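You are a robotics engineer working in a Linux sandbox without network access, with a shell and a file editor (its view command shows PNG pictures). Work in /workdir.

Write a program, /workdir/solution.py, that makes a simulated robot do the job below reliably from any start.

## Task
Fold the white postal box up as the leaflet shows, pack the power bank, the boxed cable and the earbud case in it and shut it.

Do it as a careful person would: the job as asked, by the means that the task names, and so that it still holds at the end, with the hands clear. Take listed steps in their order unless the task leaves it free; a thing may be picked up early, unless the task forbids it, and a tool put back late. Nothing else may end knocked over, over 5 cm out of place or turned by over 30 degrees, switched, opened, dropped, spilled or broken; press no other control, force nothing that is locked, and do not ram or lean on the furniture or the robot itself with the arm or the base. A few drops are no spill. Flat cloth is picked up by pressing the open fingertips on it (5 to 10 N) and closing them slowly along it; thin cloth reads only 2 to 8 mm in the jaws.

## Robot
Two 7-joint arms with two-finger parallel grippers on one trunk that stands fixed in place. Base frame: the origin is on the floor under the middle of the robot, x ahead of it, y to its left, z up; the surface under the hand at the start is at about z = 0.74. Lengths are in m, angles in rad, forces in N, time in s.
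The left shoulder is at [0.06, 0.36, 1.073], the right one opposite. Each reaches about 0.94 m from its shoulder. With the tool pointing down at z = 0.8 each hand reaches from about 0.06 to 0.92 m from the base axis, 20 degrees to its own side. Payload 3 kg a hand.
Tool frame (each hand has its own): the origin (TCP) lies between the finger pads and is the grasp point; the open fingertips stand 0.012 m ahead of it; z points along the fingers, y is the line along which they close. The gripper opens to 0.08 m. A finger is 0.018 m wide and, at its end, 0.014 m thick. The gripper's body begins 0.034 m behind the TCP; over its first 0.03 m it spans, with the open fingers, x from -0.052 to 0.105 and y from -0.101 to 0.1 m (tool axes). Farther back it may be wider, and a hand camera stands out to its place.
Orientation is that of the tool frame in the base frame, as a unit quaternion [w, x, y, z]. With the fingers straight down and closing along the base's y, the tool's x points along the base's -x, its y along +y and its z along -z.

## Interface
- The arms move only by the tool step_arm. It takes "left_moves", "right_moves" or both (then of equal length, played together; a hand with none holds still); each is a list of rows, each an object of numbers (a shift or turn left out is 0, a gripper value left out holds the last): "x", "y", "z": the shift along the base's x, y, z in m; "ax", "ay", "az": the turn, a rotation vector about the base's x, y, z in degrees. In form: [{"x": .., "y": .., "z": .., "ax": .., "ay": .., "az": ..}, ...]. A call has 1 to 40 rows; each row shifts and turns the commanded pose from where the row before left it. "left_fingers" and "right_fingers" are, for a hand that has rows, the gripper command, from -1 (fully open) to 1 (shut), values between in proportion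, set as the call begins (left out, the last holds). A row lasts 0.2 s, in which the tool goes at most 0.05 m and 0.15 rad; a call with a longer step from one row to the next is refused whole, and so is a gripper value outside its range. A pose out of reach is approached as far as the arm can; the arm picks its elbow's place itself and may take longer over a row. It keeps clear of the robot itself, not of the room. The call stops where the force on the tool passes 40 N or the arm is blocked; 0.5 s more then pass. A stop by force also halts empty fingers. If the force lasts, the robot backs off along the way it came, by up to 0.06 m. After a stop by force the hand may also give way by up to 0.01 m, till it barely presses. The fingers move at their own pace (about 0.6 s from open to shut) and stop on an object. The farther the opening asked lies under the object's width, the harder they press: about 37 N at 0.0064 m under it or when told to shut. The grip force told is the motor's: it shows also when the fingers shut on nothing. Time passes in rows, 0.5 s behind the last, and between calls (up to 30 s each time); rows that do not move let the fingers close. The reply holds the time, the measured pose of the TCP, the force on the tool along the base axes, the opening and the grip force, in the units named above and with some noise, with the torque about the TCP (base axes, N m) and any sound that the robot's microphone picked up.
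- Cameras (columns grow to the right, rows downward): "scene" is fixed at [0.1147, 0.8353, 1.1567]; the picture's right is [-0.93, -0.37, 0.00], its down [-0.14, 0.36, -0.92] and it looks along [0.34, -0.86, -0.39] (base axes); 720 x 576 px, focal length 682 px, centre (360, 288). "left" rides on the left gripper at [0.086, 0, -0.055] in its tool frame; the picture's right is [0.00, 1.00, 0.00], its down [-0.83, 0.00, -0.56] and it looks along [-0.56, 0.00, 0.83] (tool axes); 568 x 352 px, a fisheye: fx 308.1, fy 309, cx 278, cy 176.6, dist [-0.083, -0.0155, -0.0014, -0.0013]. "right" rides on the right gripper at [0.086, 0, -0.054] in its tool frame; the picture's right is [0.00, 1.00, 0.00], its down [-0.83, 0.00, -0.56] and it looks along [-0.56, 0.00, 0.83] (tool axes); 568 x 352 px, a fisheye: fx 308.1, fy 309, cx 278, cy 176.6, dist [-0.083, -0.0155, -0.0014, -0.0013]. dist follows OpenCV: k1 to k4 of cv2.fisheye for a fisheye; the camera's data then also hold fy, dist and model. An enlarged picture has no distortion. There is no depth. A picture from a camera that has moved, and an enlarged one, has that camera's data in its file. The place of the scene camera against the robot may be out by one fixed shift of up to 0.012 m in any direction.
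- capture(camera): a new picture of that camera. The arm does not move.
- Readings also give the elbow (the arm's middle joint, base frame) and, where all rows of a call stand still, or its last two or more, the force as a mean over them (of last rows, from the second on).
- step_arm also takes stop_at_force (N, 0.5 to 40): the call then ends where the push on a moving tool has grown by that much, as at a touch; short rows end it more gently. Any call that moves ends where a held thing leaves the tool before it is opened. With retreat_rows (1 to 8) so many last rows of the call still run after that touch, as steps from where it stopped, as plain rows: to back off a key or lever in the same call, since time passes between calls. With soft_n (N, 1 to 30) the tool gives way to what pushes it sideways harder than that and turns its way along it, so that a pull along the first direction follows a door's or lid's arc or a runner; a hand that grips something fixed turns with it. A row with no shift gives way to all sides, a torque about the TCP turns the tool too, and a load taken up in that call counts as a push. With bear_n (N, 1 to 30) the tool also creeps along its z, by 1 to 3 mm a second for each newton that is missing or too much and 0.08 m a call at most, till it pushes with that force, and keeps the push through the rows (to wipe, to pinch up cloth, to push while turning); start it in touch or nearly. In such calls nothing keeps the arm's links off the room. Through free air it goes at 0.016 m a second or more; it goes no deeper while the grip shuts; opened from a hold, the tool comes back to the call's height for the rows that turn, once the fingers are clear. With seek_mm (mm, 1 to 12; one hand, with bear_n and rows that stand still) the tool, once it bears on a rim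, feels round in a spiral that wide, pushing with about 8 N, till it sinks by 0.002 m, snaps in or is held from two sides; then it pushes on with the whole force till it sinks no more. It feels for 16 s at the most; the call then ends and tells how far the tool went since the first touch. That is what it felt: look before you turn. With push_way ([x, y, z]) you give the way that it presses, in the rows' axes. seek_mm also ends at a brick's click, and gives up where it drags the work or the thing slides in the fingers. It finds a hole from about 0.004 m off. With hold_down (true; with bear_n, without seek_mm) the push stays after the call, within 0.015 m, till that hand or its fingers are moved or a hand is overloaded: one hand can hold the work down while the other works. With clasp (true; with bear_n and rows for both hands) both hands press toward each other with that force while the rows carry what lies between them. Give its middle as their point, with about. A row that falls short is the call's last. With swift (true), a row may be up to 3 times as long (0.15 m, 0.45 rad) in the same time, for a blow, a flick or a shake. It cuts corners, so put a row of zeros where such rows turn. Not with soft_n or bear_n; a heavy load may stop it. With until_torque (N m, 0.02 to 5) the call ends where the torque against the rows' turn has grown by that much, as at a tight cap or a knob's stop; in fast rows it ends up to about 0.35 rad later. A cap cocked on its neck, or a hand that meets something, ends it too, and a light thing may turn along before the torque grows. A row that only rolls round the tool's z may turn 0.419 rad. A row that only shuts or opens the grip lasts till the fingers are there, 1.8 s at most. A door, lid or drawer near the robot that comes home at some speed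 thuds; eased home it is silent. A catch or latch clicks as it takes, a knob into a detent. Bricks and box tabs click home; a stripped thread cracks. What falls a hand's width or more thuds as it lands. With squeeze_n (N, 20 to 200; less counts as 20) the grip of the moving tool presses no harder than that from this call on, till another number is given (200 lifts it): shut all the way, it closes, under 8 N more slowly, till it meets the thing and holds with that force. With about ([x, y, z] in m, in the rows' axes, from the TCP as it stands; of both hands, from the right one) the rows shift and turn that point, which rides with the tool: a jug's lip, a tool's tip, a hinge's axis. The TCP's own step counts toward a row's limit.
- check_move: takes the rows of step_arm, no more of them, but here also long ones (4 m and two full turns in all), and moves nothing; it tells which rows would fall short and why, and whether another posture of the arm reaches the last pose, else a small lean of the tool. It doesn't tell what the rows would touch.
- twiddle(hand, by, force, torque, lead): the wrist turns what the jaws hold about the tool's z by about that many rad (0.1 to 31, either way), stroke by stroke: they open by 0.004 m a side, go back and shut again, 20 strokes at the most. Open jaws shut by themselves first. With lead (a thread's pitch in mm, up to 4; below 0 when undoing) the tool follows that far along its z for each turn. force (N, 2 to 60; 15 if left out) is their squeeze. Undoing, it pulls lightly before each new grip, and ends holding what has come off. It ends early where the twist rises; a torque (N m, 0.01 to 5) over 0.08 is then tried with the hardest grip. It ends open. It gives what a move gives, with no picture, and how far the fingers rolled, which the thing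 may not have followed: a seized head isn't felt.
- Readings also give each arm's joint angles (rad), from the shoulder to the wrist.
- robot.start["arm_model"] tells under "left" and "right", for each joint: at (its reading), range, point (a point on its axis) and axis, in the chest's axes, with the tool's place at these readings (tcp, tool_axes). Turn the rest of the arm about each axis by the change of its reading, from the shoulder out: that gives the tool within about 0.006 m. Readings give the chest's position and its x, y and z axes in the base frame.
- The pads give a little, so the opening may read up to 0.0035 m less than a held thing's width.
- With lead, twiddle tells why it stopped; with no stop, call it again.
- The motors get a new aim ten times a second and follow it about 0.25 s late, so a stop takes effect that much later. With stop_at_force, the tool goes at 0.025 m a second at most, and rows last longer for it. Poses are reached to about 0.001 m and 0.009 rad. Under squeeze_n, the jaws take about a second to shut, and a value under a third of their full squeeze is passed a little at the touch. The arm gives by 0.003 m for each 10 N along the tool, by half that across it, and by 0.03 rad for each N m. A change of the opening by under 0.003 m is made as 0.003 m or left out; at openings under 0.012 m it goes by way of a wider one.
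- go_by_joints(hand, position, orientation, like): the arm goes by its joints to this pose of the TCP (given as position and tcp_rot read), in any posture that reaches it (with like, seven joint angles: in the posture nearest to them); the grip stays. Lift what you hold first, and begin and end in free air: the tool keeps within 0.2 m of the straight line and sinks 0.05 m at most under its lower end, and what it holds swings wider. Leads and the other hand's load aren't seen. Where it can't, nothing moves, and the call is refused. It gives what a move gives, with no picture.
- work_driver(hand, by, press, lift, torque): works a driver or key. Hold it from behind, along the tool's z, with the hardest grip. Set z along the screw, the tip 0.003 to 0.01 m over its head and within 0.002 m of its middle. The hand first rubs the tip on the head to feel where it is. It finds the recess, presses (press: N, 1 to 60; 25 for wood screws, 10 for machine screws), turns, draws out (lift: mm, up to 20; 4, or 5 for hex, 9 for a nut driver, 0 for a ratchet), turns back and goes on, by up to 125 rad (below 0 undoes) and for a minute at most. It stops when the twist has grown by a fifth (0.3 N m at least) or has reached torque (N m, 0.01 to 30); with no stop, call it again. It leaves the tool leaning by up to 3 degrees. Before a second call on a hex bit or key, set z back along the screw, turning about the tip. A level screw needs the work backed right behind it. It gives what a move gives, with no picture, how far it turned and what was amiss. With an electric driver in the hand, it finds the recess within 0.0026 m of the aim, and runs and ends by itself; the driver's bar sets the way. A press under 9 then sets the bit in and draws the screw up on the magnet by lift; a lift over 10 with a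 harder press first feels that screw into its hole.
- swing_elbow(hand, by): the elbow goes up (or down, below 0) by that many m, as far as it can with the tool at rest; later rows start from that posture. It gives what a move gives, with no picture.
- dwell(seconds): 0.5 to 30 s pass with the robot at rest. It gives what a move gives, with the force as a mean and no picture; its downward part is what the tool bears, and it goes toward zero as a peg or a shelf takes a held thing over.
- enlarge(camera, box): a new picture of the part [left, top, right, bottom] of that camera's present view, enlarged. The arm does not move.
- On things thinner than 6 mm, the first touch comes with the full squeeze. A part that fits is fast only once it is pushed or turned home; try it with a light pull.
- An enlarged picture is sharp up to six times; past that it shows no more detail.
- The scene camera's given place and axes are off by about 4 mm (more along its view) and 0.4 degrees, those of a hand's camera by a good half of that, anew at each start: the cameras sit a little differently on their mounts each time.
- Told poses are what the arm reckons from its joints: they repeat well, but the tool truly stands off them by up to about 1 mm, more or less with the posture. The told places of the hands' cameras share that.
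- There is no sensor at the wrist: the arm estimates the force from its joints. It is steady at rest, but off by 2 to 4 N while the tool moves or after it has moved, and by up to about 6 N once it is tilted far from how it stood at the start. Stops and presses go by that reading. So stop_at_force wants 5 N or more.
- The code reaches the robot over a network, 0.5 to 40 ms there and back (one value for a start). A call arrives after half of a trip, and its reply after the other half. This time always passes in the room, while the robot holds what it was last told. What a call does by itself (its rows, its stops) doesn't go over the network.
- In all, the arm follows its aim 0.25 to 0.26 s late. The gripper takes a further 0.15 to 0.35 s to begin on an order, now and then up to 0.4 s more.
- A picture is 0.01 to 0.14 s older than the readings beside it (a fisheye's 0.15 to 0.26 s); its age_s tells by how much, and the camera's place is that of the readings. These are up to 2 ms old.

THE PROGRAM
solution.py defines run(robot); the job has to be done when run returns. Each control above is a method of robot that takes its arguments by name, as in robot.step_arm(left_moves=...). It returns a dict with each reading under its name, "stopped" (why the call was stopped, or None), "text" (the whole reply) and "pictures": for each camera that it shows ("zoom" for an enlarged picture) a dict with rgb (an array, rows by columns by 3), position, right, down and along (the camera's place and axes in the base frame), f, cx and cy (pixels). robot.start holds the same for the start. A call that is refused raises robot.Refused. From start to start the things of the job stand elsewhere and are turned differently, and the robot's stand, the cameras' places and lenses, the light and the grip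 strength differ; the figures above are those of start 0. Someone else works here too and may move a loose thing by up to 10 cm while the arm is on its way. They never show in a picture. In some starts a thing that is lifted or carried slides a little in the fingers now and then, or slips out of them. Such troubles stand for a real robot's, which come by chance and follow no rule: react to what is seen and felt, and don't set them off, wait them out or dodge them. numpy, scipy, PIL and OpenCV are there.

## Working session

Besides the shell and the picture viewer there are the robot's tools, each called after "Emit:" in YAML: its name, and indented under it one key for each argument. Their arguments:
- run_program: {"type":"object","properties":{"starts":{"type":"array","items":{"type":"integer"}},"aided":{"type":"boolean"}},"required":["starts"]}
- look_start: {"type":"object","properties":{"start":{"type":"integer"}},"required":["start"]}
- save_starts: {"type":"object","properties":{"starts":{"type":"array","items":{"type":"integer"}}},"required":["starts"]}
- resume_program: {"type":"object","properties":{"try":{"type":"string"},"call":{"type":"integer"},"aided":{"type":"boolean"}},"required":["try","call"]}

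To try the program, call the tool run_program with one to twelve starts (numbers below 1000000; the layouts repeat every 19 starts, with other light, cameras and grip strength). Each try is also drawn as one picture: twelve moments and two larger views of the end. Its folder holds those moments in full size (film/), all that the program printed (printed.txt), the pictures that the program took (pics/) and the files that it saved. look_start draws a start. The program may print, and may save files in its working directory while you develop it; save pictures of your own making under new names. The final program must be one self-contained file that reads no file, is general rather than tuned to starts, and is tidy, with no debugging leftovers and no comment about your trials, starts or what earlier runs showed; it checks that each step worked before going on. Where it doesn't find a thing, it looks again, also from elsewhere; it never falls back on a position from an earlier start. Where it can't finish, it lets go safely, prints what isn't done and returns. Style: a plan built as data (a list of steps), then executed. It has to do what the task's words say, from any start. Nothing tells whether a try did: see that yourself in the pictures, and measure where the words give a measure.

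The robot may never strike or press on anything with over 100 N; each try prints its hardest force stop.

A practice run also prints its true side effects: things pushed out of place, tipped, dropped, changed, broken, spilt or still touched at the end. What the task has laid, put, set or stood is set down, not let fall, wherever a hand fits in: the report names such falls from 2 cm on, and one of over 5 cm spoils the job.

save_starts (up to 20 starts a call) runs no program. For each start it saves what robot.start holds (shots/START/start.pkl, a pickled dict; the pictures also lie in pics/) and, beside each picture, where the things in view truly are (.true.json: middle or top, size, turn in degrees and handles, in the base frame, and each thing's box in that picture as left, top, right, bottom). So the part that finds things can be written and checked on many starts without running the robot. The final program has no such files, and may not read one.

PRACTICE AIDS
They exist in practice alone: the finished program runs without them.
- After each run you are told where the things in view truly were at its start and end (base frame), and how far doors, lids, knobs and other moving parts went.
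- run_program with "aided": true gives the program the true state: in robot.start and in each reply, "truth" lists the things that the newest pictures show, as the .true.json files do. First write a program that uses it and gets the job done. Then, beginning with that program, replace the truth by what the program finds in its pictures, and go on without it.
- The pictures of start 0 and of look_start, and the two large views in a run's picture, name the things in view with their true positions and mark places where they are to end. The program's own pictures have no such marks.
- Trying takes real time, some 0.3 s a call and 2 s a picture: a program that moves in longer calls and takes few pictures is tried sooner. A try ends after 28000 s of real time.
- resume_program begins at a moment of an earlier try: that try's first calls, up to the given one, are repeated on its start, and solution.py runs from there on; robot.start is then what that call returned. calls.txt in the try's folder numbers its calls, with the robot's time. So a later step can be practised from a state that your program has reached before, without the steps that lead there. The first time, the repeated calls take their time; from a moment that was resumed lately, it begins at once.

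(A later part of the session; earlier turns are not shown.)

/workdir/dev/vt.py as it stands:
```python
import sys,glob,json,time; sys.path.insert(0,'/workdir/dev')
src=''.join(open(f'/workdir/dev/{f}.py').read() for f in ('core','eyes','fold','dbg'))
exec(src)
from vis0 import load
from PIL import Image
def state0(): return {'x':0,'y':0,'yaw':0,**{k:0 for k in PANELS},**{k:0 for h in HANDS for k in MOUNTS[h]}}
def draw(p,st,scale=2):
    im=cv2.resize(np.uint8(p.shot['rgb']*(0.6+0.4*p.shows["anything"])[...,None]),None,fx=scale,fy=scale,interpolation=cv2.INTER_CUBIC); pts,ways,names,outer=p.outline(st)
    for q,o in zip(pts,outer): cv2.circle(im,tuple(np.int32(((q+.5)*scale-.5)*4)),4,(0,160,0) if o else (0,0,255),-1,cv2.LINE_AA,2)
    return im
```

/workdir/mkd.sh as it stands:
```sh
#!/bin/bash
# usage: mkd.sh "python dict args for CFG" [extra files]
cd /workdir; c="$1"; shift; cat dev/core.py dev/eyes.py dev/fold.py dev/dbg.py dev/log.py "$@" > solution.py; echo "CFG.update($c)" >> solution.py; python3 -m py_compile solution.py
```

```bash
cd /workdir && cat dev/eyes.py && cat dev/dbg.py dev/log.py && cat lg.sh res.sh
```

```text
# ---------------------------------------------------------------- the things, in mm

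HALF = 1.4          # half the card's thickness; the creases lie this high over the table
ITEMS = {"earbud case": (56, 44), "power bank": (98, 46), "boxed cable": (92, 44)}
ITEM_HEIGHT = 21
TINTS = {           # log(red / blue) and log(red / green), less those of the table
    "table": (0, 0), "card": (-0.44, -0.21),
    "earbud case": (-0.87, -0.06), "power bank": (0.3, 0.55), "boxed cable": (-1.1, -0.82),
}


def dotted(corners, gap=5):
    """Points all round a polygon, about `gap` apart."""
    ends = np.array(corners, float)
    return np.concatenate([a + (b - a) * t[:, None] for a, b in zip(ends, np.roll(ends, -1, 0))
                           for t in [np.linspace(0, 1, int(np.linalg.norm(b - a) / gap) + 1, endpoint=False)]])


def cut_blank():
    """For each panel: the panel it hangs on, a point of its crease, the way out from there, its rim."""
    panels = {}
    for name, parent, crease, half in (
            ("floor", None, 1, [(101.6, -76.6), (101.6, 76.6)]),
            ("front wall", "floor", -76.6, [(102, -121.6), (102, -76.6)]),
            ("wall top", "front wall", -121.6, [(97, -128.5), (97, -119.8)]),
            ("inner wall", "wall top", -128.5, [(39, -172), (39, -175), (72, -175), (72, -172), (96, -172), (96, -128.5)]),
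            ("back wall", "floor", 76.6, [(101, 76.6), (101, 121.6)]),
            ("lid", "back wall", 121.6, [(97, 121.6), (97, 264.6)]),
            ("lid flap", "lid", 264.6, [(92, 264.6), (81.5, 301.5)])):
        panels[name] = parent, (0, crease), (0, np.sign(crease)), dotted(half + [(-x, y) for x, y in half[::-1]])
    for side, word in SIDES.items():
        for name, parent, crease, corners in (
                ("side", "floor", (101.6, 0), [(101.6, -73.1), (146.5, -73.1), (146.5, 73.1), (101.6, 73.1)]),
                ("front ear", word + "side", (0, -73.1), [(104.5, -73.1), (104.5, -133), (136, -133), (145, -114), (145, -73.1)]),
                ("back ear", word + "side", (0, 73.1), [(104.5, 73.1), (145, 73.1), (145, 108), (136, 126), (104.5, 126)]),
                ("wing", "lid", (97, 0), [(97, 126), (108, 131), (120, 143), (134, 168), (134, 244), (97, 258)])):
            crease = np.multiply(crease, (side, 1))
            panels[word + name] = parent, crease, np.sign(crease), dotted(np.multiply(corners, (side, 1))[::side])
    return panels


SIDES = {1: "far ", -1: "near "}
PANELS = cut_blank()
PLACE = {"x": 0.01, "y": 0.01, "yaw": 3}
MOUNTS = {hand: ["%s camera %d" % (hand, i) for i in range(6)] for hand in HANDS}


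def placed(state):
    return Frame(state["x"], state["y"], state["yaw"])


def folded(state):
    """Each panel's rim and normal in the base frame, with the box placed and folded as `state` says."""
    box = placed(state)
    moves, faces = {None: (box.axes, 1000 * box.origin + [0, 0, HALF])}, {}
    for name, (parent, crease, out, rim) in PANELS.items():
        rot, shift = moves[parent]
        fold = cv2.Rodrigues(np.radians(state.get(name, 0)) * np.array([out[1], -out[0], 0.0]))[0]
        rot, shift = moves[name] = rot @ fold, shift + rot @ ((np.eye(3) - fold)[:, :2] @ crease)
        faces[name] = (rim @ rot[:, :2].T + shift) / 1000, rot[:, 2]
    return faces


def hanging_on(name):
    """The panel and all those that turn with it."""
    return [name] + [n for child, panel in PANELS.items() if panel[0] == name for n in hanging_on(child)]


# ---------------------------------------------------------------- seeing

Place = namedtuple("Place", "middle angle doubt")
CELL = 0.0025
GRID = np.stack(np.meshgrid(np.arange(0.1, 1.1, CELL), np.arange(-0.9, 0.9, CELL), indexing="ij"), -1)


def sample(image, pixels):
    pixels = pixels.astype(np.float32)
    return cv2.remap(image, pixels[..., 0], pixels[..., 1], cv2.INTER_LINEAR)


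def block(pose, *spans):
    """Points that fill a block, given by its spans in mm along the axes of a tool at `pose`."""
    return pose[0] + np.stack(np.meshgrid(*(np.linspace(*span, 7) for span in spans)), -1).reshape(-1, 3) @ pose[1].T / 1000


def cells(points):
    """Column and row in GRID of points of the base frame."""
    return np.round((np.asarray(points)[..., :2] - GRID[0, 0])[..., ::-1] / CELL).astype(np.int32)


class Picture:
    """A picture of a hand's camera, with its pixels sorted by their tint."""

    def __init__(self, hand, shot, state, hidden):
        """`hidden` lists clouds of points behind which nothing can be seen."""
        self.hand, self.shot = hand, shot
        rgb = shot["rgb"].astype(np.float32)
        self.blue = cv2.GaussianBlur(rgb[..., 2], (0, 0), 0.7)
        level = np.log(cv2.GaussianBlur(rgb, (0, 0), 0.9) + 4)
        tint, lit = level[..., :1] - level[..., :0:-1], level.max(-1) > np.log(32)
        cover = np.zeros(lit.shape, np.uint8)
        for cloud in hidden:
            ahead = cloud[(cloud - shot["position"]) @ shot["along"] > 0.01]
            if len(ahead):
                cv2.fillConvexPoly(cover, cv2.convexHull(np.int32(self.project(state, ahead))), 1)
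        lit &= cover == 0
        warm = lit & (tint[..., 0] > 0.36) & (np.abs(tint[..., 1] - 0.45 * tint[..., 0]) < 0.1)
        tint = tint - (np.median(tint[warm], 0) if warm.any() else (0.55, 0.25))
        off = np.array([np.hypot(tint[..., 0] - a, 1.5 * (tint[..., 1] - b)) for a, b in TINTS.values()])
        self.shows = {name: np.float32(lit & (off.argmin(0) == i) & (off[i] < (0.6 if name in ITEMS else 0.35))) for i, name in enumerate(TINTS)}
        self.shows["anything"] = np.float32(lit)

    def camera(self, state):
        """The camera's place and axes, corrected for how it sits on its mount."""
        axes = np.array([self.shot[key] for key in ("right", "down", "along")], float)
        error = np.array([state[key] for key in MOUNTS[self.hand]])
        return self.shot["position"] + error[:3] @ axes / 1000, cv2.Rodrigues(np.radians(error[3:]))[0] @ axes

    def project(self, state, points):
        (place, axes), shot = self.camera(state), self.shot
        seen = (points - place) @ axes.T
        off = np.linalg.norm(seen[..., :2], axis=-1, keepdims=True) + 1e-9
        angle = np.arctan2(off, seen[..., 2:])
        near = np.minimum(angle, 1.15)
        radius = angle * np.polyval([*shot["dist"][::-1], 1], near ** 2)
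        return seen[..., :2] / off * radius * (shot["f"], shot["fy"]) + (shot["cx"], shot["cy"])

    def from_above(self, state, name, height, grid=GRID):
        """Where on a level plane, `height` mm over the table, the picture shows that tint."""
        points = np.dstack([grid, np.full(grid.shape[:2], TABLE_Z + height / 1000)])
        return sample(self.shows[name], self.project(state, points)) > 0.5

    def standing(self, state, name, floor, grid):
        """Where that item stands on a level plane: its top shows there, and the table or the card doesn't show at its foot."""
        top, foot = floor + ITEM_HEIGHT - 3, floor + 7
        return self.from_above(state, name, top, grid) & ~self.from_above(state, "table", foot, grid) & ~self.from_above(state, "card", foot, grid)

    def rims(self, state, faces):
        """The rim, in pixels, of each panel's face toward the camera."""
        place = self.camera(state)[0]
        rims = [rim + np.sign((place - rim[0]) @ normal) * HALF / 1000 * normal for rim, normal in faces.values()]
        return np.split(self.project(state, np.concatenate(rims)), np.cumsum([len(rim) for rim in rims])[:-1])

    def outline(self, state):
        """All rim points, the way out of their panel, that panel's name, and which lie on the white outline.
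        The outside of the finished front is shaded and takes on the table's tint, so the white ends at its top."""
        faces = folded(state)
        rims = dict(zip(faces, self.rims(state, faces)))
        cover, ways = np.zeros(self.blue.shape, np.float32), []
        for rim in rims.values():
            cv2.fillPoly(cover, [np.int32(8 * rim)], 1, shift=3)
            way = (np.roll(rim, -1, 0) - np.roll(rim, 1, 0))[:, ::-1] * (1, -1) * np.sign(cv2.contourArea(np.float32(rim), True))
            ways.append(way / (np.linalg.norm(way, axis=1, keepdims=True) + 1e-9))
        rim, normal = faces["front wall"]
        if state["wall top"] and normal @ (self.camera(state)[0] - rim[0]) < 0:
            for name, white in (("front wall", 0), ("wall top", 1)):
                cv2.fillPoly(cover, [np.int32(8 * rims[name])], white, shift=3)
        points, ways = np.concatenate(list(rims.values())), np.concatenate(ways)
        inside, *outside = sample(cover, points[:, None] + ways[:, None] * [[-2], [2.5], [6]]).T
        return points, ways, np.repeat(list(rims), list(map(len, rims.values()))), (inside > 0.5) & (np.max(outside, 0) < 0.2)

    def edges(self, state, reach, panels):
        """For points on the outline: their numbers, the nearby edge from card to table, and the way out."""
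        points, ways, names, outer = self.outline(state)
        along = np.arange(-reach - 3, reach + 3.1, 0.5)
        across = points[:, None] + ways[:, None] * along[:, None]
        card, table, blue = (sample(image, across) for image in (self.shows["card"], self.shows["table"], self.blue))
        beyond = table + card * (names == "wall top")[:, None]
        drop = (blue[:, 5:-7] - blue[:, 7:-5]) * (card[:, :-12] > 0.5) * (beyond[:, 12:] > 0.5)
        best = (drop * (1 - 0.3 * np.abs(along[6:-6]) / reach)).argmax(1)
        weight = np.maximum(drop, 0) ** 2 * (np.abs(np.arange(drop.shape[1]) - best[:, None]) <= 2)
        found = np.flatnonzero(outer & np.isin(names, panels) & (weight.max(1) > 25))
        offset = weight[found] @ along[6:-6] / weight[found].sum(1)
        return found, points[found] + ways[found] * offset[:, None], ways[found]

    def agreement(self, state, panels=tuple(PANELS)):
        """How many points of these panels' rims lie on an edge of the card, and how many pixels of their faces on card
        and on bare table. The outside of a wall is lit by the table and takes its tint, so that doesn't count against it."""
        faces, place = folded(state), self.camera(state)[0]
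        cover, shaded = np.zeros((2, *self.blue.shape), np.uint8)
        for pixels, (name, (rim, normal)) in zip(self.rims(state, faces), faces.items()):
            if name in panels:
                outside = normal @ (place - rim[0]) < 0 and normal[2] > -0.5
                cv2.fillPoly(shaded if outside else cover, [np.int32(8 * pixels)], 1, shift=3)
        points, ways, names, _ = self.outline(state)
        across = (points[:, None] + ways[:, None] * [[-2], [2]])[np.isin(names, panels)]
        card, table, blue = (sample(image, across) for image in (self.shows["card"], self.shows["table"], self.blue))
        step = np.clip(4 * np.abs(np.log((blue[:, 0] + 1) / (blue[:, 1] + 1))), 0, 1)
        return np.array([card[:, 0] @ (0.6 * table[:, 1] + 0.4 * step),
                         self.shows["card"][cover + shaded > 0].sum(), self.shows["table"][cover > shaded].sum()])


def fitted(state, pictures, leeway, reaches=(8, 4, 2), panels=tuple(PANELS)):
    """The state that lays the box's outline best on the pictures; `leeway` tells how far each number may be off."""
    def changed(by):
        return {**state, **{key: state[key] + step * size for (key, size), step in zip(leeway.items(), by)}}

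    def misfit(by):
        trial = changed(by)
        faces = folded(trial)
        return np.concatenate([0.7 * by] + [((np.concatenate(picture.rims(trial, faces))[found] - edge) * way).sum(1)
                                            for picture, (found, edge, way) in zip(pictures, edges)])

    by = np.zeros(len(leeway))
    for reach in reaches:
        edges = [picture.edges(changed(by), reach, panels) for picture in pictures]
        by = np.clip(least_squares(misfit, by, loss="cauchy", f_scale=reach / 3, max_nfev=8).x, -4, 4)
    return changed(by)


def likeness(state, pictures, panels=tuple(PANELS)):
    return sum(picture.agreement(state, panels) for picture in pictures) @ (1, 0.03, -0.06)


def find_box(state, pictures, yaws, within):
    """The state with the box moved to where its footprint matches the pictures best."""
    table = np.any([picture.from_above(state, "table", 2) for picture in pictures], 0)
    card = np.any([picture.from_above(state, "card", 2) for picture in pictures], 0)
    seen, best = np.float32(np.where(table, -1, card & within))[::2, ::2], (-np.inf, state)
    for yaw in yaws:
        shape = np.zeros((140, 140), np.float32)
        for rim, _ in folded({**state, "x": 0, "y": 0, "yaw": yaw}).values():
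            cv2.fillPoly(shape, [np.int32(np.round(rim[:, 1::-1] / (2 * CELL) + 70))], 1)
        template = 2 * shape - cv2.dilate(shape, np.ones((9, 9)))
        scores = cv2.filter2D(seen, -1, template, borderType=cv2.BORDER_CONSTANT)
        if scores.max() > best[0]:
            x, y = GRID[::2, ::2][np.unravel_index(scores.argmax(), scores.shape)]
            best = scores.max(), {**state, "x": x, "y": y, "yaw": yaw}
    return best[1]


def find_table(state, pictures):
    """The cells of the table's top on which nothing tall stands, and all the cells within its edges.
    Wood that doesn't lie level with the top shows in a different cell in each picture."""
    wood, seen = (np.sum([picture.from_above(state, name, 0) for picture in pictures], 0) for name in ("table", "anything"))
    bare = np.uint8((wood > 0) & (2 * wood >= seen) | footprint(state, 10))
    bare = binary_fill_holes(cv2.morphologyEx(bare, cv2.MORPH_OPEN, np.ones((12, 12))))
    top = cv2.morphologyEx(np.uint8(bare), cv2.MORPH_OPEN, np.ones((100, 100)))
    require(top.any(), "the table isn't found")
    return top > 0, cv2.fillConvexPoly(np.zeros_like(top), cv2.convexHull(cv2.findNonZero(top)), 1) > 0


def find_item(state, picture, name, within):
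    """The item's middle, the direction of its length, and by how many mm its size is off; None if it isn't in view."""
    def largest_patch(grid, allowed):
        patch = np.uint8(picture.standing(state, name, 0, grid) & allowed)
        _, labels, stats, _ = cv2.connectedComponentsWithStats(cv2.morphologyEx(patch, cv2.MORPH_CLOSE, np.ones((5, 5))))
        return grid[labels == 1 + stats[1:, 4].argmax()] if len(stats) > 1 else None

    rough = largest_patch(GRID, within)
    if rough is None:
        return None
    grid = rough.mean(0) + np.stack(np.meshgrid(*[np.arange(-0.08, 0.08, 0.0006)] * 2, indexing="ij"), -1)
    column, row = np.moveaxis(np.clip(cells(grid), 0, np.array(within.shape[::-1]) - 1), -1, 0)
    patch = largest_patch(grid, within[row, column])
    if patch is None:
        return None
    middle, size, angle = cv2.minAreaRect(np.float32(1000 * patch))
    doubt = np.abs(np.sort(size)[::-1] - ITEMS[name]).max()
    return Place(np.array(middle) / 1000, (angle + 90 * (size[1] > size[0])) % 180, doubt) if doubt < 25 else None


def sticking_out(state, picture, name, pose):
    """How far the item in the jaws of a tool at `pose` reaches toward the camera, in mm."""
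    along = np.arange(0, 85)
    line = (pose[0] + along[:, None] / 1000 * pose[1][:, 0])[None, :, :2]
    return (along * picture.standing(state, name, 1000 * (pose[0][2] - TABLE_Z) - TIP - 6, line)).max()


def measured(state, pictures, moved, leeway):
    """The state brought up to date with the pictures; `moved` gives, for panels that were moved, the angles to try.
    Two panels are tried together, more of them one after the other."""
    loose = {panel for name in moved for panel in hanging_on(name)}
    if leeway:
        state = fitted(state, pictures, leeway, (20, 8, 3), [name for name in PANELS if name not in loose])
    groups = [list(moved)] if len(moved) == 2 else [[name] for name in moved]
    for number, names in enumerate(groups):
        later = {panel for (name,) in groups[number + 1:] for panel in hanging_on(name)}
        panels = [panel for panel in PANELS if panel not in later]
        trials = ({**state, **dict(zip(names, angles))} for angles in product(*(moved[name][::2 * len(names)] for name in names)))
        state = max(trials, key=lambda trial: likeness(trial, pictures, panels))
    return fitted(state, pictures, {**leeway, **dict.fromkeys(moved, 4)}, (4, 2))

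# ---- debugging helpers
HIDE=[]
np.set_printoptions(precision=1, suppress=True, linewidth=200)
PIV={'inner wall':(0,-.1285),'wall top':(0,-.1216),'front wall':(0,-.0766),'right front ear':(.1247,-.0731),'left front ear':(-.1247,-.0731),'right lid wing':(.097,.1933),'left lid wing':(-.097,.1933),'right back ear':(.1247,.0731),'left back ear':(-.1247,.0731),'right side':(.1016,0),'left side':(-.1016,0),'lid':(0,.1216),'lid flap':(0,.2646),'back wall':(0,.0766)}
def true_frame(th):
    A=[(0,0)];Bq=[th['white postal box']['centre'][:2]]
    for k,v in PIV.items():
        t=th.get('white postal box '+k)
        if t and t['pivot'][2]<0.7435: A.append(v);Bq.append(t['pivot'][:2])
    if len(A)<4: return Frame(*Bq[0],th['white postal box']['yaw'])
    A=np.array(A);Bq=np.array(Bq);a=A-A.mean(0);b=Bq-Bq.mean(0)
    yaw=np.degrees(np.arctan2((a[:,0]*b[:,1]-a[:,1]*b[:,0]).sum(),(a*b).sum()))
    return Frame(*(Bq.mean(0)-turn('z',yaw)[:2,:2]@A.mean(0)),yaw)
def peek(job,tag='',cams=('scene',)):
    T={}
    for c in cams:
        if c=='zoom':
            sc=job.robot.start['pictures']['scene'] if 'scene' in job.robot.start.get('pictures',{}) else job.robot.capture(camera='scene')['pictures']['scene']
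            d=job.box.world([0,20,30])-sc['position']; z=d@sc['along']; u,v=sc['cx']+sc['f']*(d@sc['right'])/z, sc['cy']+sc['f']*(d@sc['down'])/z; w=sc['f']*0.2/z
            r=job.robot.enlarge(camera='scene',box=[max(0,int(u-w)),max(0,int(v-w*.8)),min(720,int(u+w)),min(576,int(v+w*.8))])
        else: r=job.robot.capture(camera=c)
        for t in r.get('truth',[]): T[t['name']]=t
    bx=T.get('white postal box')
    ab=lambda k:''.join(w[0] if i<len(k.split())-1 else w[:4] for i,w in enumerate(k.split()))
    print('  ##',tag,'t=%.0f'%job.arms.last['clock'],bx and (job.box.local(bx['centre']),bx['yaw'],bx['tilt']),' '.join('%s=%.0f'%(ab(k[17:]),t['now']) for k,t in T.items() if 'now' in t and abs(t['now'])>1 and not any(w in k for w in HIDE)))
    return T
def tell(job,hand,tag=''):
    a=job.arms; tip=lambda p:job.box.local(p[0]+p[1][:,2]*0.012)
    print('   ',tag,hand[0],tip(a.pose(hand)),'err',tip(a.pose(hand))-tip(a.aim[hand]),'F',a.force(hand)@job.box.axes,'o=%.1f'%a.opening(hand),*[(k,v) for k,v in a.last.items() if 'sound' in k or 'hear' in k or 'micro' in k])
def resync(job,hands=HANDS,dz=0.03):
    a=job.arms; a.last=job.robot.step_arm(**{h+'_moves':[{'z':dz/3}]*3+[{}]*2 for h in hands})
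    a.aim.update({h:a.pose(h) for h in hands})
def swiv(job):
    o=[]
    for h in HANDS:
        sg=1 if h=='left' else -1; sh=np.array([.06,.36*sg,1.073]); p,r=job.arms.pose(h); u=p-0.21*r[:,2]-sh; u/=np.linalg.norm(u)
        e=np.array(job.arms.last[h+'_elbow'])-sh; up=np.array([0,0,1.])-u*u[2]; up/=np.linalg.norm(up)
        o.append(round(float(np.degrees(np.arctan2(e@np.cross(up,u)*sg,e@up)))))
    return o
def pad(job,hand,flap,tag=''):
    a=job.arms; p0,r0=flap.pose(0,0); c=r0.T@(flap.box.world((*flap.hinge,0))-p0)
    def at(p):
        q=flap.box.local(p[0]+p[1]@c); return np.array([(q[:2]-flap.hinge)@flap.out,q[2]])
    f=a.force(hand)@flap.box.axes; z=a.pose(hand)[1][:,2]@flap.box.axes
    print('   ',tag,'pad',at(a.pose(hand)),'cmd',at(a.aim[hand]),'tilt %.1f'%-np.degrees(np.arcsin(z[:2]@flap.out)),'F',np.array([f[:2]@flap.out,f[2]]),swiv(job))


# ---- debugging wrapper
import pickle as _pk
CFG=dict(first=0,last=99,truth=False,state=None)
_STEP=[0]; _OUT=[]; _pr=print
def print(*a,**k):
    if k: return _pr(*a,**k)
    _pr('[%d]'%_STEP[0],*[str(x).strip()[:110] for x in a]); log('   PRINT',*a)
_LOG=open('log.txt','w'); _REC=[]
def _name(k,m):
    k=k[17:]
    for w,s in (('right ',1),('left ',-1)):
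        if k.startswith(w): return SIDES[s*m]+k[len(w):].replace('lid wing','wing')
    return k
def _short(k): return ''.join(w[0] for w in k.split()[:-1])+k.split()[-1][:4]
def log(*a): print(*a,file=_LOG,flush=True)
class Spy:
    def __init__(s,robot):
        s.r=robot; s.start=robot.start; s.Refused=robot.Refused; s.n=CFG.get('call',0); s.T={}; s.job=None; s.fresh={}
    def __getattr__(s,k):
        def f(**kw):
            cmd={h:s.job.arms.aim[h][0]+sum(np.array([m['x'],m['y'],m['z']]) for m in kw[h+'_moves']) for h in HANDS if h+'_moves' in kw}
            if k=='go_by_joints': cmd={kw['hand']:np.array(kw['position'])}
            try: r=getattr(s.r,k)(**kw); s.n+=1
            except s.Refused as e: print('REFUSED',k,e); raise
            if k in('capture','enlarge'):
                for t in r.get('truth',[]): s.T[t['name']]=t; s.fresh[t['name']]=t
                if kw['camera']!='scene': s.pic=(s.n,kw['camera']); _REC.append(('pic',s.n,kw['camera'],r.get('truth'),{h:s.job.arms.pose(h) for h in HANDS}))
            else:
                s.fresh={}; b=s.job.box; o=[]
                for h in HANDS:
                    w,x,y,z=r[h+'_tcp_rot']; R=Rotation.from_quat([x,y,z,w]).as_matrix(); F=np.array(r[h+'_force'])@b.axes
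                    if h+'_moves' in kw or kw.get('hand')==h or abs(F).max()>6:
                        o.append('%s%s %s F%s o%.0f'%('*'*(h+'_moves' in kw or kw.get('hand')==h),'L' if h==b.lid_hand else 'W',b.local(np.array(r[h+'_position'])+R[:,2]*.012),np.round(F).astype(int),1000*r[h+'_opening'])+(' d%s'%(1000*(r[h+'_position']-cmd[h])@b.axes) if h in cmd and abs(F).max()<4 and 1000*np.linalg.norm(r[h+'_position']-cmd[h])>1.5 else ''))
                log('%d t%.0f'%(s.n,r['clock']),k[:4],*o,(r['stopped'] or '')[11:75],r.get('heard',''),*['e%d j%.1f'%(100*abs(r[h+'_elbow'][1]),r[h+'_joint angles'][5]) for h in HANDS])
                if r.get('heard'): print('    heard',r['heard'])
            return r
        return f
def true_state(j):
    T=j.robot.fresh
    if not T: return None
    if sum('postal box ' in k for k in T)<14 or 'white postal box' not in T: j.robot.capture(camera='scene')
    st={}
    if 'white postal box' in T:
        b=true_frame(T); st={'x':b.x,'y':b.y,'yaw':b.yaw}
    st.update({_name(k,j.box.mirror):t['now'] for k,t in T.items() if 'now' in t})
    return st
def compare(j,tag,before,moved=()):
    pic=j.robot.pic; tr=true_state(j); st=j.state
    if tr is None: _OUT.extend('%s=%.0f'%(_short(k),st[k]) for k in moved); return
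    _REC.append(('look',*pic,moved,before,dict(st),tr)); _pk.dump(_REC,open('rec.pkl','wb'))
    e=np.array([*j.box.local([tr['x'],tr['y'],0])[:2]*-1,(st['yaw']-tr['yaw']+180)%360-180]) if 'x' in tr else None
    s=' '.join('%s=%.0f/%.0f'%(_short(k),st[k],tr[k]) for k in PANELS if k in tr and (k in moved or abs(st[k]-tr[k])>5))+''.join(' %s=%.0f/?'%(_short(k),st[k]) for k in moved if k not in tr)
    if tag[0]=='M' or e is None or abs(e[:2]).max()>3.5 or abs(e[2])>0.8: print(tag,pic[0],e,s)
    elif moved: _OUT.append(' '.join('%s=%.0f/%s'%(_short(k),st[k],'%.0f'%tr[k] if k in tr else '?') for k in moved if k==list(moved)[0] or 'ear' not in k.split()))
    log('   LOOK',pic,e,s,'| x %.4f y %.4f yaw %.2f'%(st['x'],st['y'],st['yaw']))
    if CFG['truth']: st.update(tr)
_bel=Job.believe
def believe(j,guess,pictures):
    before=dict(guess); moved=dict(j.unsure); ok=False
    try: _bel(j,guess,pictures); ok=True
    finally:
        compare(j,('look' if ok else 'MISFIT')+(' x%d'%len(pictures))*(len(pictures)>1),before,moved); log('   AGREE',sum(p.agreement(j.state) for p in pictures)/len(pictures))
Job.believe=believe
_so=sticking_out
def sticking_out(*a):
    r=_so(*a); log('   STICK',r); return r
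_fi=find_item
def find_item(state,picture,name,within,*a):
    r=_fi(state,picture,name,within,*a); t=_SPY.fresh.get(name)
    if r and t: log('   ITEM',name,1000*(r.middle-t['centre'][:2]),'%.0f doubt %.1f'%((r.angle-t['yaw']+90)%180-90,r.doubt))
    return r
def _save(job,n):
    _pk.dump({**{k:v for k,v in job.__dict__.items() if k not in('robot','arms')},'items':{k:tuple(v) for k,v in job.items.items()},'aim':job.arms.aim,'call':job.robot.n},open('st%d.pkl'%n,'wb'))
def run(robot):
    global _SPY
    _SPY=spy=Spy(robot); job=spy.job=Job(spy)
    if CFG['state']:
        import base64,zlib; d=_pk.loads(zlib.decompress(base64.b64decode(CFG['state'])))
        job.arms.aim=d.pop('aim'); spy.n=d.pop('call'); job.__dict__.update(d); job.items={k:Place(*v) for k,v in job.items.items()}
    for number,(title,move,*arguments) in enumerate(PLAN):
        if not CFG['first']<=number<=CFG['last']: continue
        _STEP[0]=number; log('=====',number,title,'call',spy.n)
        _save(job,number)
        if not carry_out(job,getattr(Job,move.__name__),arguments):
            with suppress(Failed,robot.Refused): job.let_go()
            _pr(*_OUT); print('NOT DONE'); return
    _pr(*_OUT); print('END call',spy.n,'t=%.0f'%job.arms.last['clock'])
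    _save(job,CFG['last']+1)
#!/bin/bash
# usage: lg.sh RUN from to : log lines of plan steps from..to
d=/workdir/runs/$1; [ -d $d ] || d=$(ls -d /workdir/runs/$1* | tail -1); awk -v a=$2 -v b=${3:-$2} '/^=====/{on=($2>=a&&$2<=b)} on' $d/log.txt | sed -e 's/  */ /g; s/\[ /[/g; s/ step / /' | cut -c1-${W:-170}
#!/bin/bash
# usage: res.sh RUN STEP "cfg" [extra]  -> builds solution.py resuming at plan step STEP of that run; prints the call
cd /workdir; d=runs/$1; [ -d $d ] || d=$(ls -d runs/$1* | tail -1); st=$2; c="$3"; shift 3; ./mkd.sh "first=$st,$c" "$@"
python3 - $d/st$st.pkl <<'P'
import sys,base64,zlib,pickle
b=open(sys.argv[1],'rb').read(); open('solution.py','a').write("CFG['state']=%r\n"%base64.b64encode(zlib.compress(b)).decode()); print(sys.argv[1],'call',pickle.loads(b)['call'])
P
```

```bash
cd /workdir && cat dev/x12.py; cat dev/ed.py; ls runs | tail -20; cat dev/strokes.py | head -40; cat dev/show.py
```

```text
def lift_side(self,side):
    global PUSH
    name = SIDES[side] + "side"
    for V in CFG['variants']:
        P={**dict(ramp=1/6,shift=0,tilt=2.5,aside=22,push=15,hold=26,y=-32,hy=28,hx=0,hl=20,cuts=[0,6,8,10,24],pace=6,cap=6,swap=1,post=None,width=80,step=2.5,lead=.25),**V}; o=[]
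        s=P['swap']; hand,other=(self.box.front_hand,self.box.lid_hand)[::s]
        if P['post']: self.freshen(*P['post'])
        self.holds.clear(); Flap.pose.__defaults__=(P['tilt'],); PUSH=P['push']
        self.hold(other, (-side*P['hx'], s*P['hy']), -90*s, (0, s*P['hl']), P['hold'])
        flap = Flap(self.box, (101.6 * side, s*P['y']), (side, 0), 90*s, P['aside'], P['width'])
        self.unsure[name] = ANY_ANGLE
        self.go(hand, [self.in_lane(flap.pose(51, SAFE), -120*s)])
        edges=[chain([45], [a]) for a in steps(0, 60, P['step'])]
        length, give, path = edges[0][0], 0.45 * PUSH, []
        inset = self.meet_edge(hand, flap, length)
        more,side_=0,0
        def at(along,up,slope):
            deep, lead = give + min(slope * P['ramp'], P['cap']) + more, min(slope * P['lead'], 4)
            flap.hinge=np.array([101.6*side,s*(P['y']+P['shift']*min(slope/8,1))+side_])
            return flap.pose(along - deep * cos(slope) - lead * sin(slope) + give - inset, up - deep * sin(slope) + lead * cos(slope) - 0.5)
        cuts=P['cuts']; up=edges[-1][1]
        for i,k in zip(cuts,cuts[1:]):
            self.go(hand,[at(*e) for e in edges[i+1:k+1] or [edges[k]]],pace=P['pace'])
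            self.robot.capture(camera='scene'); tr=true_state(self); b=Frame(tr['x'],tr['y'],tr['yaw']) if 'x' in tr else self.box
            ang=tr.get(name,-1); f2=Flap(b,flap.hinge,flap.out,flap.yaw,flap.aside,flap.width); x,z=f2.corner(self.arms.pose(hand)); z-=HALF
            F=self.arms.force(hand); fo,fz=F@flap.outward,F[2]
            if ang<2 and k>2: o.append('SLIP'); break
            o.append('%.1f r%.1f t%.1f F%.0f,%.0f,%.0f H%s'%(ang,x*cos(ang)+z*sin(ang),-x*sin(ang)+z*cos(ang),fo*cos(ang)+fz*sin(ang),-fo*sin(ang)+fz*cos(ang),F@self.box.axes[:,1],np.int32(self.arms.force(other)@self.box.axes)))
            T=self.robot.fresh; k_=[k for k in T if _name(k,self.box.mirror)==name and 'now' in T[k]]
            o[-1]+=' hz%.1f tilt%s box%s\n'%(1000*(T[k_[0]]['pivot'][2]-TABLE_Z) if k_ else -1,T.get('white postal box',{}).get('tilt'),np.array([*self.box.local(b.origin)[:2],b.yaw-self.box.yaw]))
            if P.get('want') and k<=P.get('upto',4):
                more+=np.clip(0.5*(P['want']-fo),-2,3); side_+=0.4*(F@self.box.axes[:,1])
        _pr('more %.1f side %.1f'%(more,side_),{k:v for k,v in V.items() if k not in('post','cuts')},' | '.join(o))
        self.go(hand, [flap.pose(length + 6, 0.7 * up)], pace=10)
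        self.leave(hand, -120*s)
        self.look(hand)
        if self.state[name]>3: break
_ls=lift_side
def lift_side(self,side):
    for s in CFG.get('sides',[side]): _ls(self,s)
Job.lift_side=lift_side; TRIES=1
class Ed:
    def __init__(s,n): s.p='/workdir/dev/%s.py'%n; s.t=open(s.p).read()
    def rep(s,a,b,n=1):
        assert s.t.count(a)==n,(a,s.t.count(a)); s.t=s.t.replace(a,b); s.save()
    def between(s,a,b,new):
        i=s.t.index(a); j=s.t.index(b,i) if b else len(s.t); s.t=s.t[:i]+new+s.t[j:]; s.save()
    def save(s): open(s.p,'w').write(s.t)
c,e,f,l=Ed('core'),Ed('eyes'),Ed('fold'),Ed('log')
127_start12
127_start2
127_start5
127_start7
128_start10
128_start12
128_start13
128_start15
128_start3
128_start9
129_start13
129_start15
130_start13
131_start13
132_start13
133_start13
134_start13
135_start13
136_start13
137_start13
import sys,re,glob,numpy as np
for run in sys.argv[1:]:
  for d in sorted(glob.glob(f'/workdir/runs/{run}*')):
    step=None; out={}; prev=None
    for line in open(d+'/log.txt'):
        if line.startswith('====='): step={'far side':3,'near side':4,'front':10,'far wing':20,'near wing':23,"lid's flap":26}.get(line.split('lift the ')[-1].split(' call')[0]); prev=None; continue
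        if step not in (3,4,10,20,23,26): continue
        hand='W' if step<11 else 'L'
        m=re.search(r'\*%s\[([^]]*)\] F\[([^]]*)\]'%hand,line.replace(hand+' [',hand+'['))
        if m:
            p=np.array(m[1].split(),float); F=np.array(m[2].split(),float)
            if prev is not None and prev[0][2]<9 and 15<p[2]<50:
                k=0 if step in(3,4,20,23) else 1
                out.setdefault(step,[]).append('%d,%d>%d,%d(%d)'%(abs(prev[1][k]),prev[1][2],abs(F[k]),F[2],F[1-k]))
            prev=p,F
        if 'passed its limit' in line and 'PRINT' in line: out.setdefault(step,[]).append('STOP')
        m=re.search(r'LOOK.*? (fside|nside|iwall|fwing|nwing|lflap)=(\S+)',line)
        if m and out.get(step) and out[step][-1][0]!='=': out[step].append('='+m[2])
    if len(sys.argv)>1 and out: print(d.split('/')[-1],*['| %d: '%k+' '.join(v) for k,v in out.items()])
exec(open('/workdir/dev/vt.py').read())
import pickle
def looks(run):
    d=(glob.glob(f'/workdir/runs/{run}') or sorted(glob.glob(f'/workdir/runs/{run}*')))[-1]; R=pickle.load(open(d+'/rec.pkl','rb'))
    fs=sorted([f[:-4] for f in glob.glob(d+'/pics/*.png') if 'scene' not in f and '/000_' not in f],key=lambda f:int(f.split('/')[-1].split('_')[0]))
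    for r,f in zip([r for r in R if r[0]=='pic'],fs): FILES[d,r[1]]=f; TRUTH[d,r[1]]=r[3]; POSES[d,r[1]]=r[4] if len(r)>4 else None; assert f.endswith(r[2])
    return d,[r for r in R if r[0]=='look']
FILES={}; POSES={}; TRUTH={}
def pic(d,n,cam=None,st=None):
    f=FILES[d,n]; h=f.split('_')[-1]; P=POSES[d,n]
    if not P: return Picture(h,load(f),state0(),[])
    class A: pose=staticmethod(lambda k:P[k]); opening=staticmethod(lambda k:80)
    class R: capture=staticmethod(lambda camera:{'pictures':{camera:load(f)}})
    j=Job.__new__(Job); j.arms=A; j.robot=R; j.state=st or state0(); return j.picture(h)
if __name__=='__main__':
    d,L=looks(sys.argv[1]); ims=[]; mode=sys.argv[2]; sc=1.4
    for _,n,cam,moved,before,est,tr in L:
        if str(n) in sys.argv[3:]:
            p=pic(d,n,cam); im=draw(p,est if mode=='e' else {**est,**tr},sc) if mode!='r' else cv2.resize(p.shot['rgb'],None,fx=sc,fy=sc,interpolation=cv2.INTER_CUBIC)
            cv2.putText(im,str(n),(5,20),0,0.7,(255,255,0),2); ims.append(im)
    if len(ims)%2: ims.append(ims[0]*0)
    Image.fromarray(np.vstack([np.hstack(ims[i:i+2]) for i in range(0,len(ims),2)])).save('/workdir/pics/t.png')
```

```bash
cd /workdir && ls runs/128* -d; for r in runs/128*; do echo $r; tail -15 $r/printed.txt | cut -c1-200; done
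```

```text
runs/128_start10
runs/128_start12
runs/128_start13
runs/128_start15
runs/128_start3
runs/128_start9
runs/128_start10
[30] the boxed cable doesn't reach the bottom
[30] look x2 558 [  0.5 -12.5  -0. ] 
[30] look 561 [  0.5 -29.    0.1] 
[30] the boxed cable doesn't reach the bottom
[30] look x2 604 [  0.4 -12.9  -0.1] 
[30] look 607 [  0.3 -29.3  -0.1] 
[30] the boxed cable doesn't reach the bottom
[30] look x2 650 [  0.9 -12.8  -0.2] 
[30] look 672 [  0.8 -29.1   0. ] 
[30] the boxed cable doesn't reach the bottom
[30] look x2 715 [  1.2 -13.    0. ] 
[30] look 718 [  0.9 -29.4   0.1] 
[30] the boxed cable doesn't reach the bottom
fside=30/26 nside=2/0 nside=7/4 nside=33/29 fside=90/90 nside=92/93 ffear=88/? nfear=90/? iwall=15/9 fwall=41/37 iwall=5/10 fbear=88/90 nbear=90/? fwing=25/26 fwing=91/92 nwing=15/14 nwing=95/95 lflap
[30] NOT DONE
runs/128_start12
[12] heard click, click
[18] the arm stopped: stopped in row 5 (left hand): the force on the tool passed its limit at 40 N (the readings ar
[29] the arm stopped: stopped in row 16 (left hand): the held thing left the tool; the commanded pose is now the me
[29] look x2 564 [ -0.8 -12.4  -0.3] 
fside=34/25 nside=20/24 fside=93/92 nside=92/93 ffear=88/? nfear=88/? iwall=18/13 fwall=37/36 iwall=13/14 fbear=90/90 nbear=90/91 fwing=24/25 fwing=93/94 nwing=17/14 nwing=92/95 lflap=20/20 lflap=66/6
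[31] END call 653 t=1121
runs/128_start13
[29] look x2 1095 [  0.2 -10.1   0.2] 
[29] look x2 1110 [ -0.1 -18.5   0.3] 
[29] look 1113 [ -0.1 -30.8   0.2] 
[29] the power bank isn't where it was expected
[29] look x2 1143 [ -0.3 -10.2   0.2] 
[29] look 1145 [ -0.6 -27.3   0.2] 
[29] the power bank isn't where it was expected
[29] look x2 1178 [ -0.1 -10.1   0.2] 
[29] look 1180 [ -0.  -27.3   0.2] 
[29] the power bank isn't where it was expected
[29] look x2 1213 [ -0.4 -10.3   0.2] 
[29] look 1215 [ -0.6 -27.1   0.2] 
[29] the power bank isn't where it was expected
fside=31/25 nside=-1/0 nside=1/0 nside=1/0 nside=0/0 nside=0/0 nside=-0/0 nside=0/0 nside=1/0 nside=2/1 nside=35/27 fside=92/92 nside=94/94 ffear=86/? nfear=91/? iwall=17/8 fwall=29/38 iwall=39/8 fbea
[29] NOT DONE
runs/128_start15
[4] the near side is lifted by only -0 mm
[12] heard click, click
[14] look 408 [-0.4  4.8 -0.5] 
[29] REFUSED go_by_joints it found no way there; nothing moved
fside=23/24 nside=-1/0 nside=-1/0 nside=-2/0 nside=-2/0 nside=-0/2 nside=38/28 fside=93/93 nside=93/93 ffear=90/? nfear=90/? iwall=13/9 fwall=39/38 iwall=10/12 fbear=90/92 nbear=86/89 fwing=26/28 fwin
[31] END call 698 t=1142
runs/128_start3
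[4] the near side is lifted by only -0 mm
[8] the arm stopped: row 11 (row 11: the arm is stretched; short by 0.003 m and 0.017 rad)
[8] the arm stopped: row 12 (row 12: the arm is stretched; short by 0.005 m and 0.035 rad)
[8] the arm stopped: row 14 (row 14: the arm is stretched; short by 0.032 m and 0.0 rad)
[8] the arm stopped: row 14 (row 14: the arm is stretched; short by 0.021 m and 0.0 rad)
[8] the arm stopped: row 14 (row 14: the arm is stretched; short by 0.011 m and 0.0 rad)
fside=34/27 nside=-1/0 nside=-1/0 nside=-2/0 nside=1/1 nside=-0/2 nside=40/25 fside=92/91 nside=92/92 ffear=-27/? ffear=-25/? ffear=-26/? ffear=-25/?
[8] NOT DONE
runs/128_start9
[30] the boxed cable doesn't reach the bottom
[30] look x2 723 [-1.6 -9.2 -0.1] 
[31] the arm stopped: row 7 (row 7: the arm would meet the robot's body; short by 0.009 m and 0.0 rad)
[31] look x4 796 [298.9 182.7  -4. ] bwall=-11/86 lid=11/85 lflap=65/91
[31] MISFIT x2 805 [298.9 182.7  -4. ] bwall=-11/86 lid=11/85 lflap=65/91
[31] the box doesn't lie as expected
[31] look x4 821 [274.2 272.6 -14.6] bwall=-11/86 lid=11/85 lflap=65/91
[31] MISFIT x2 830 [274.2 272.6 -14.6] bwall=-11/86 lid=11/85 lflap=65/91
[31] the box doesn't lie as expected
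[31] look x4 846 None bwall=-11/86 lid=11/85 lflap=65/91
[31] the arm stopped: stopped in row 11 (left hand): the force on the tool passed its limit at 40 N (the readings a
[31] MISFIT x4 867 None bwall=-11/86 lid=11/85 lflap=65/91
[31] the box doesn't lie as expected
fside=42/25 nside=1/2 nside=37/30 fside=94/93 nside=93/93 ffear=94/? nfear=88/90 iwall=13/10 fwall=39/39 iwall=12/11 fbear=86/89 nbear=34/32 nbear=90/93 fwing=25/26 fwing=92/93 nwing=18/17 nwing=91/92
[31] NOT DONE
```

```bash
cd /workdir && python3 dev/strokes.py 108 114 122 128 | cut -c1-420
```

```text
108_start0 | 3: 15,7>12,15(-4) =34/26 | 4: 15,8>0,0(0) 18,8>22,22(-4) =34/26 | 10: 18,8>0,-2(-1) 19,6>21,19(-1) =21/18 | 20: 15,3>16,15(5) =24/24 | 23: 14,5>24,14(5) =16/18 | 26: 19,10>4,0(8) =-1/1 18,9>2,0(4) 20,12>8,3(4) =35/35
108_start14 | 3: 14,0>1,1(-1) 19,3>0,1(-2) 21,0>1,0(-2) 19,2>12,13(-4) =37/28 | 4: 14,6>18,18(-7) =37/28 | 10: 7,9>0,1(4) 9,9>2,0(2) STOP =1/1 18,6>11,10(2) =21/18 | 20: 14,1>12,15(6) =24/25 | 23: 16,9>26,13(4) =14/15 | 26: 14,9>24,18(-4) =19/19
108_start8 | 3: 16,4>16,11(-3) =19/24 | 4: 14,3>17,17(-10) =27/22 | 10: 17,2>1,-1(2) 18,2>10,11(0) =24/25
114_start1 | 3: 16,4>13,11(-4) =31/25 | 4: 13,6>1,-1(0) 15,6>6,3(-2) =31/25 | 10: 15,7>0,-2(2) 18,6>22,13(-5) =17/12 | 20: 14,2>14,13(3) =24/25 | 23: 14,10>22,13(2) =17/17 | 26: 17,8>4,-3(7) =0/0 16,8>0,2(2) 17,9>6,3(2) =33/33
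114_start2 | 3: 14,0>1,1(2) 18,2>1,1(1) 16,1>1,0(0) 16,2>1,0(2) =3/3 13,2>7,3(1) =36/30 | 4: 15,9>0,1(1) 17,8>1,0(1) 17,6>2,2(2) 13,4>1,-1(2) =36/30 14,6>0,-1(2) 19,10>6,3(0) 9,7>4,0(1) =36/30 | 10: 16,7>1,-1(0) 18,12>8,3(2) =24/16 | 20: 13,-1>14,13(-1) =23/24 | 23: 16,9>2,-2(-2) 16,6>2,-1(-3) 19,8>2,-2(-3) 22,10>1,0(-3) =1/2 17,11>23,9(1) =12/16 | 26: 16,8>4,-5(9) =-0/0 15,11>1,-2(6) =-0/1 14,6>1,1(5) 15,8>1,2(6) =1
114_start3 | 3: 14,0>11,10(-3) =33/26 | 4: 17,6>1,0(-2) STOP =1/? 17,7>2,0(0) 19,6>3,-2(-1) 15,5>2,-1(-1) 14,4>2,-2(-1) =33/26
114_start5 | 3: 16,9>13,10(-3) =13/25 | 4: STOP =-3/0 STOP =-2/? 13,6>19,13(-5) =13/25 | 10: 18,5>0,-2(0) 22,8>24,16(-2) =13/12 | 20: 15,1>14,14(6) =26/26 | 23: 15,5>23,13(6) =17/17 | 26: 20,10>23,19(-2) =22/23
114_start7 | 3: 13,0>14,10(-4) =26/24 | 4: 15,5>0,-2(1) 16,5>7,3(0) =33/29 | 10: 16,6>0,-2(-1) 21,10>23,12(-2) =17/10 | 20: 17,4>15,12(2) =25/25 | 23: 16,8>21,10(2) =16/16 | 26: 15,7>0,-2(6) =-0/0 15,4>20,20(-3) =22/22
114_start9 | 3: 17,7>16,12(-6) =17/24 | 4: 15,5>1,0(-1) 15,5>1,0(0) 13,8>1,0(0) 11,6>1,0(-1)
122_start10 | 3: 10,2>0,1(1) 13,7>0,-1(1) 8,1>1,0(1) 13,2>14,14(-2) =29/26 | 4: 10,7>1,-1(1) 13,5>2,0(0) 12,6>2,0(1) 14,3>3,0(0) =7/4 12,5>8,5(-1) =34/28 | 10: 9,10>17,6(0) =14/6
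122_start11 | 3: 13,0>3,-1(-2) 15,1>9,2(1) =37/32 | 4: 10,9>2,0(-3) 11,3>2,1(-3) 7,5>2,1(0) =37/32 | 10: 12,4>2,0(1) 16,8>1,0(3) STOP =2/-1 14,8>0,1(3) 15,8>15,13(-2) =24/19 | 20: 13,5>14,12(2) =22/24 | 23: 10,7>22,15(-1) =18/18 | 26: 10,8>1,4(3) 13,8>6,1(4) =33/35
122_start3 | 3: 9,-1>1,-1(-2) 12,1>4,0(0) =38/33 | 4: 12,5>1,-1(0) 15,4>2,0(0) 10,5>2,0(0) 16,5>4,-2(-2) =38/32 11,6>3,-1(0) 15,7>8,2(-1) =38/32
122_start4 | 3: 9,6>1,1(0) 12,7>1,0(-2) 10,3>1,1(0) 14,5>1,0(0) =2/2 9,3>6,3(-1) =35/30 | 4: 12,7>1,1(0) 13,7>1,1(0) 10,7>1,0(-1) 16,10>1,1(-2) =4/4 9,7>7,4(0) =32/28 | 10: 11,9>0,2(2) 15,12>8,6(1) =26/18 | 20: 13,5>15,15(1) =24/25 | 23: 12,7>22,17(1) =19/18 | 26: 13,11>2,0(6) 14,9>3,-2(7) 11,10>3,3(5) 17,9>5,-2(9) =0/0 13,12>1,1(1) 12,11>0,3(3) 7,11>5,5(2) =33/33
122_start8 | 3: 12,1>2,-1(-1) 16,1>9,2(-1) =40/32 | 4: 8,7>2,-2(-1) 10,11>2,-1(0) 7,7>1,-1(0) 14,9>0,-2(0) =40/32 STOP =-4/? 8,3>5,1(0) =40/32 | 10: 12,3>18,11(-1) =11/10 13,13>11,6(1) =23/17 | 20: 12,2>16,16(5) =26/26 | 23: 11,5>24,18(3) =17/18 | 26: 12,6>4,0(4) 14,13>4,2(6) =12/12
122_start9 | 3: 13,4>1,-1(0) 12,3>1,-1(0) 8,3>7,2(0) =40/31 | 4: 10,6>0,0(-1) 14,6>0,0(1) STOP =40/31 10,3>6,2(1) =40/31 | 10: 15,10>22,11(-1) =11/8 15,10>15,7(-1) =20/16 | 20: 10,6>14,16(2) =25/25 | 23: 12,7>23,19(3) =19/19 | 26: 10,10>1,1(0) 16,13>23,21(2) =20/22
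128_start10 | 3: 13,4>14,16(-3) =30/26 | 4: 16,6>1,0(1) =2/0 14,2>1,0(1) =7/4 15,5>8,4(1) =33/29 | 10: 14,4>21,11(-3) =15/9 | 20: 14,4>17,16(1) =25/26 | 23: 14,11>22,13(5) =15/14 | 26: 13,6>23,20(0) =21/22
128_start12 | 3: 11,3>14,15(-6) =34/25 | 4: 14,3>22,18(-2) =34/25 | 10: 15,3>24,15(-4) =18/13 | 20: 14,3>18,16(4) =24/25 | 23: 15,5>29,16(7) =17/14 | 26: 20,8>29,21(5) =20/20
128_start13 | 3: 14,3>14,13(-3) =31/25 | 4: 16,4>2,0(-1) =31/25 15,4>3,0(0) =31/25 14,5>2,0(-2) =31/25 15,5>3,-1(-1) =31/25 15,6>1,-2(-1) =31/25 16,3>2,-1(-1) =31/25 15,5>1,-1(-1) =31/25 14,4>1,-1(-2) =31/25 14,5>2,-1(0) =31/25 15,6>8,3(0) =31/25 | 10: 14,5>20,6(-2) =17/8 | 20: 13,1>14,14(6) =25/27 | 23: 15,7>22,11(6) =13/15 | 26: 15,5>21,20(-3) =22/24
128_start15 | 3: 11,2>14,12(-3) =23/24 | 4: 16,7>1,0(-2) =-1/0 16,8>2,-1(0) =-1/0 15,5>3,-1(0) =-2/0 16,4>3,1(0) =-2/0 18,5>1,0(-1) =-0/2 14,5>9,4(-2) =38/28 | 10: 13,6>20,14(-2) =13/9 | 20: 15,0>17,14(3) =26/28 | 23: 12,4>22,7(5) =14/14 | 26: 18,5>16,21(-1) =28/28
128_start3 | 3: 12,1>12,10(-3) =34/27 | 4: 15,4>2,-1(-1) =34/27 14,6>3,-1(-2) =34/27 15,4>1,0(-1) =34/27 14,4>3,-1(-1) =34/27 16,5>2,-1(-1) =34/27 17,6>10,3(-2) =34/27
128_start9 | 3: 16,5>16,14(-4) =42/25 | 4: 14,5>0,0(-1) =42/25 14,5>6,3(-1) =42/25 | 10: 16,6>24,14(-2) =13/10 | 20: 13,4>14,16(2) =25/26 | 23: 14,4>26,18(8) =18/17 | 26: 15,9>5,2(1) =31/32
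```

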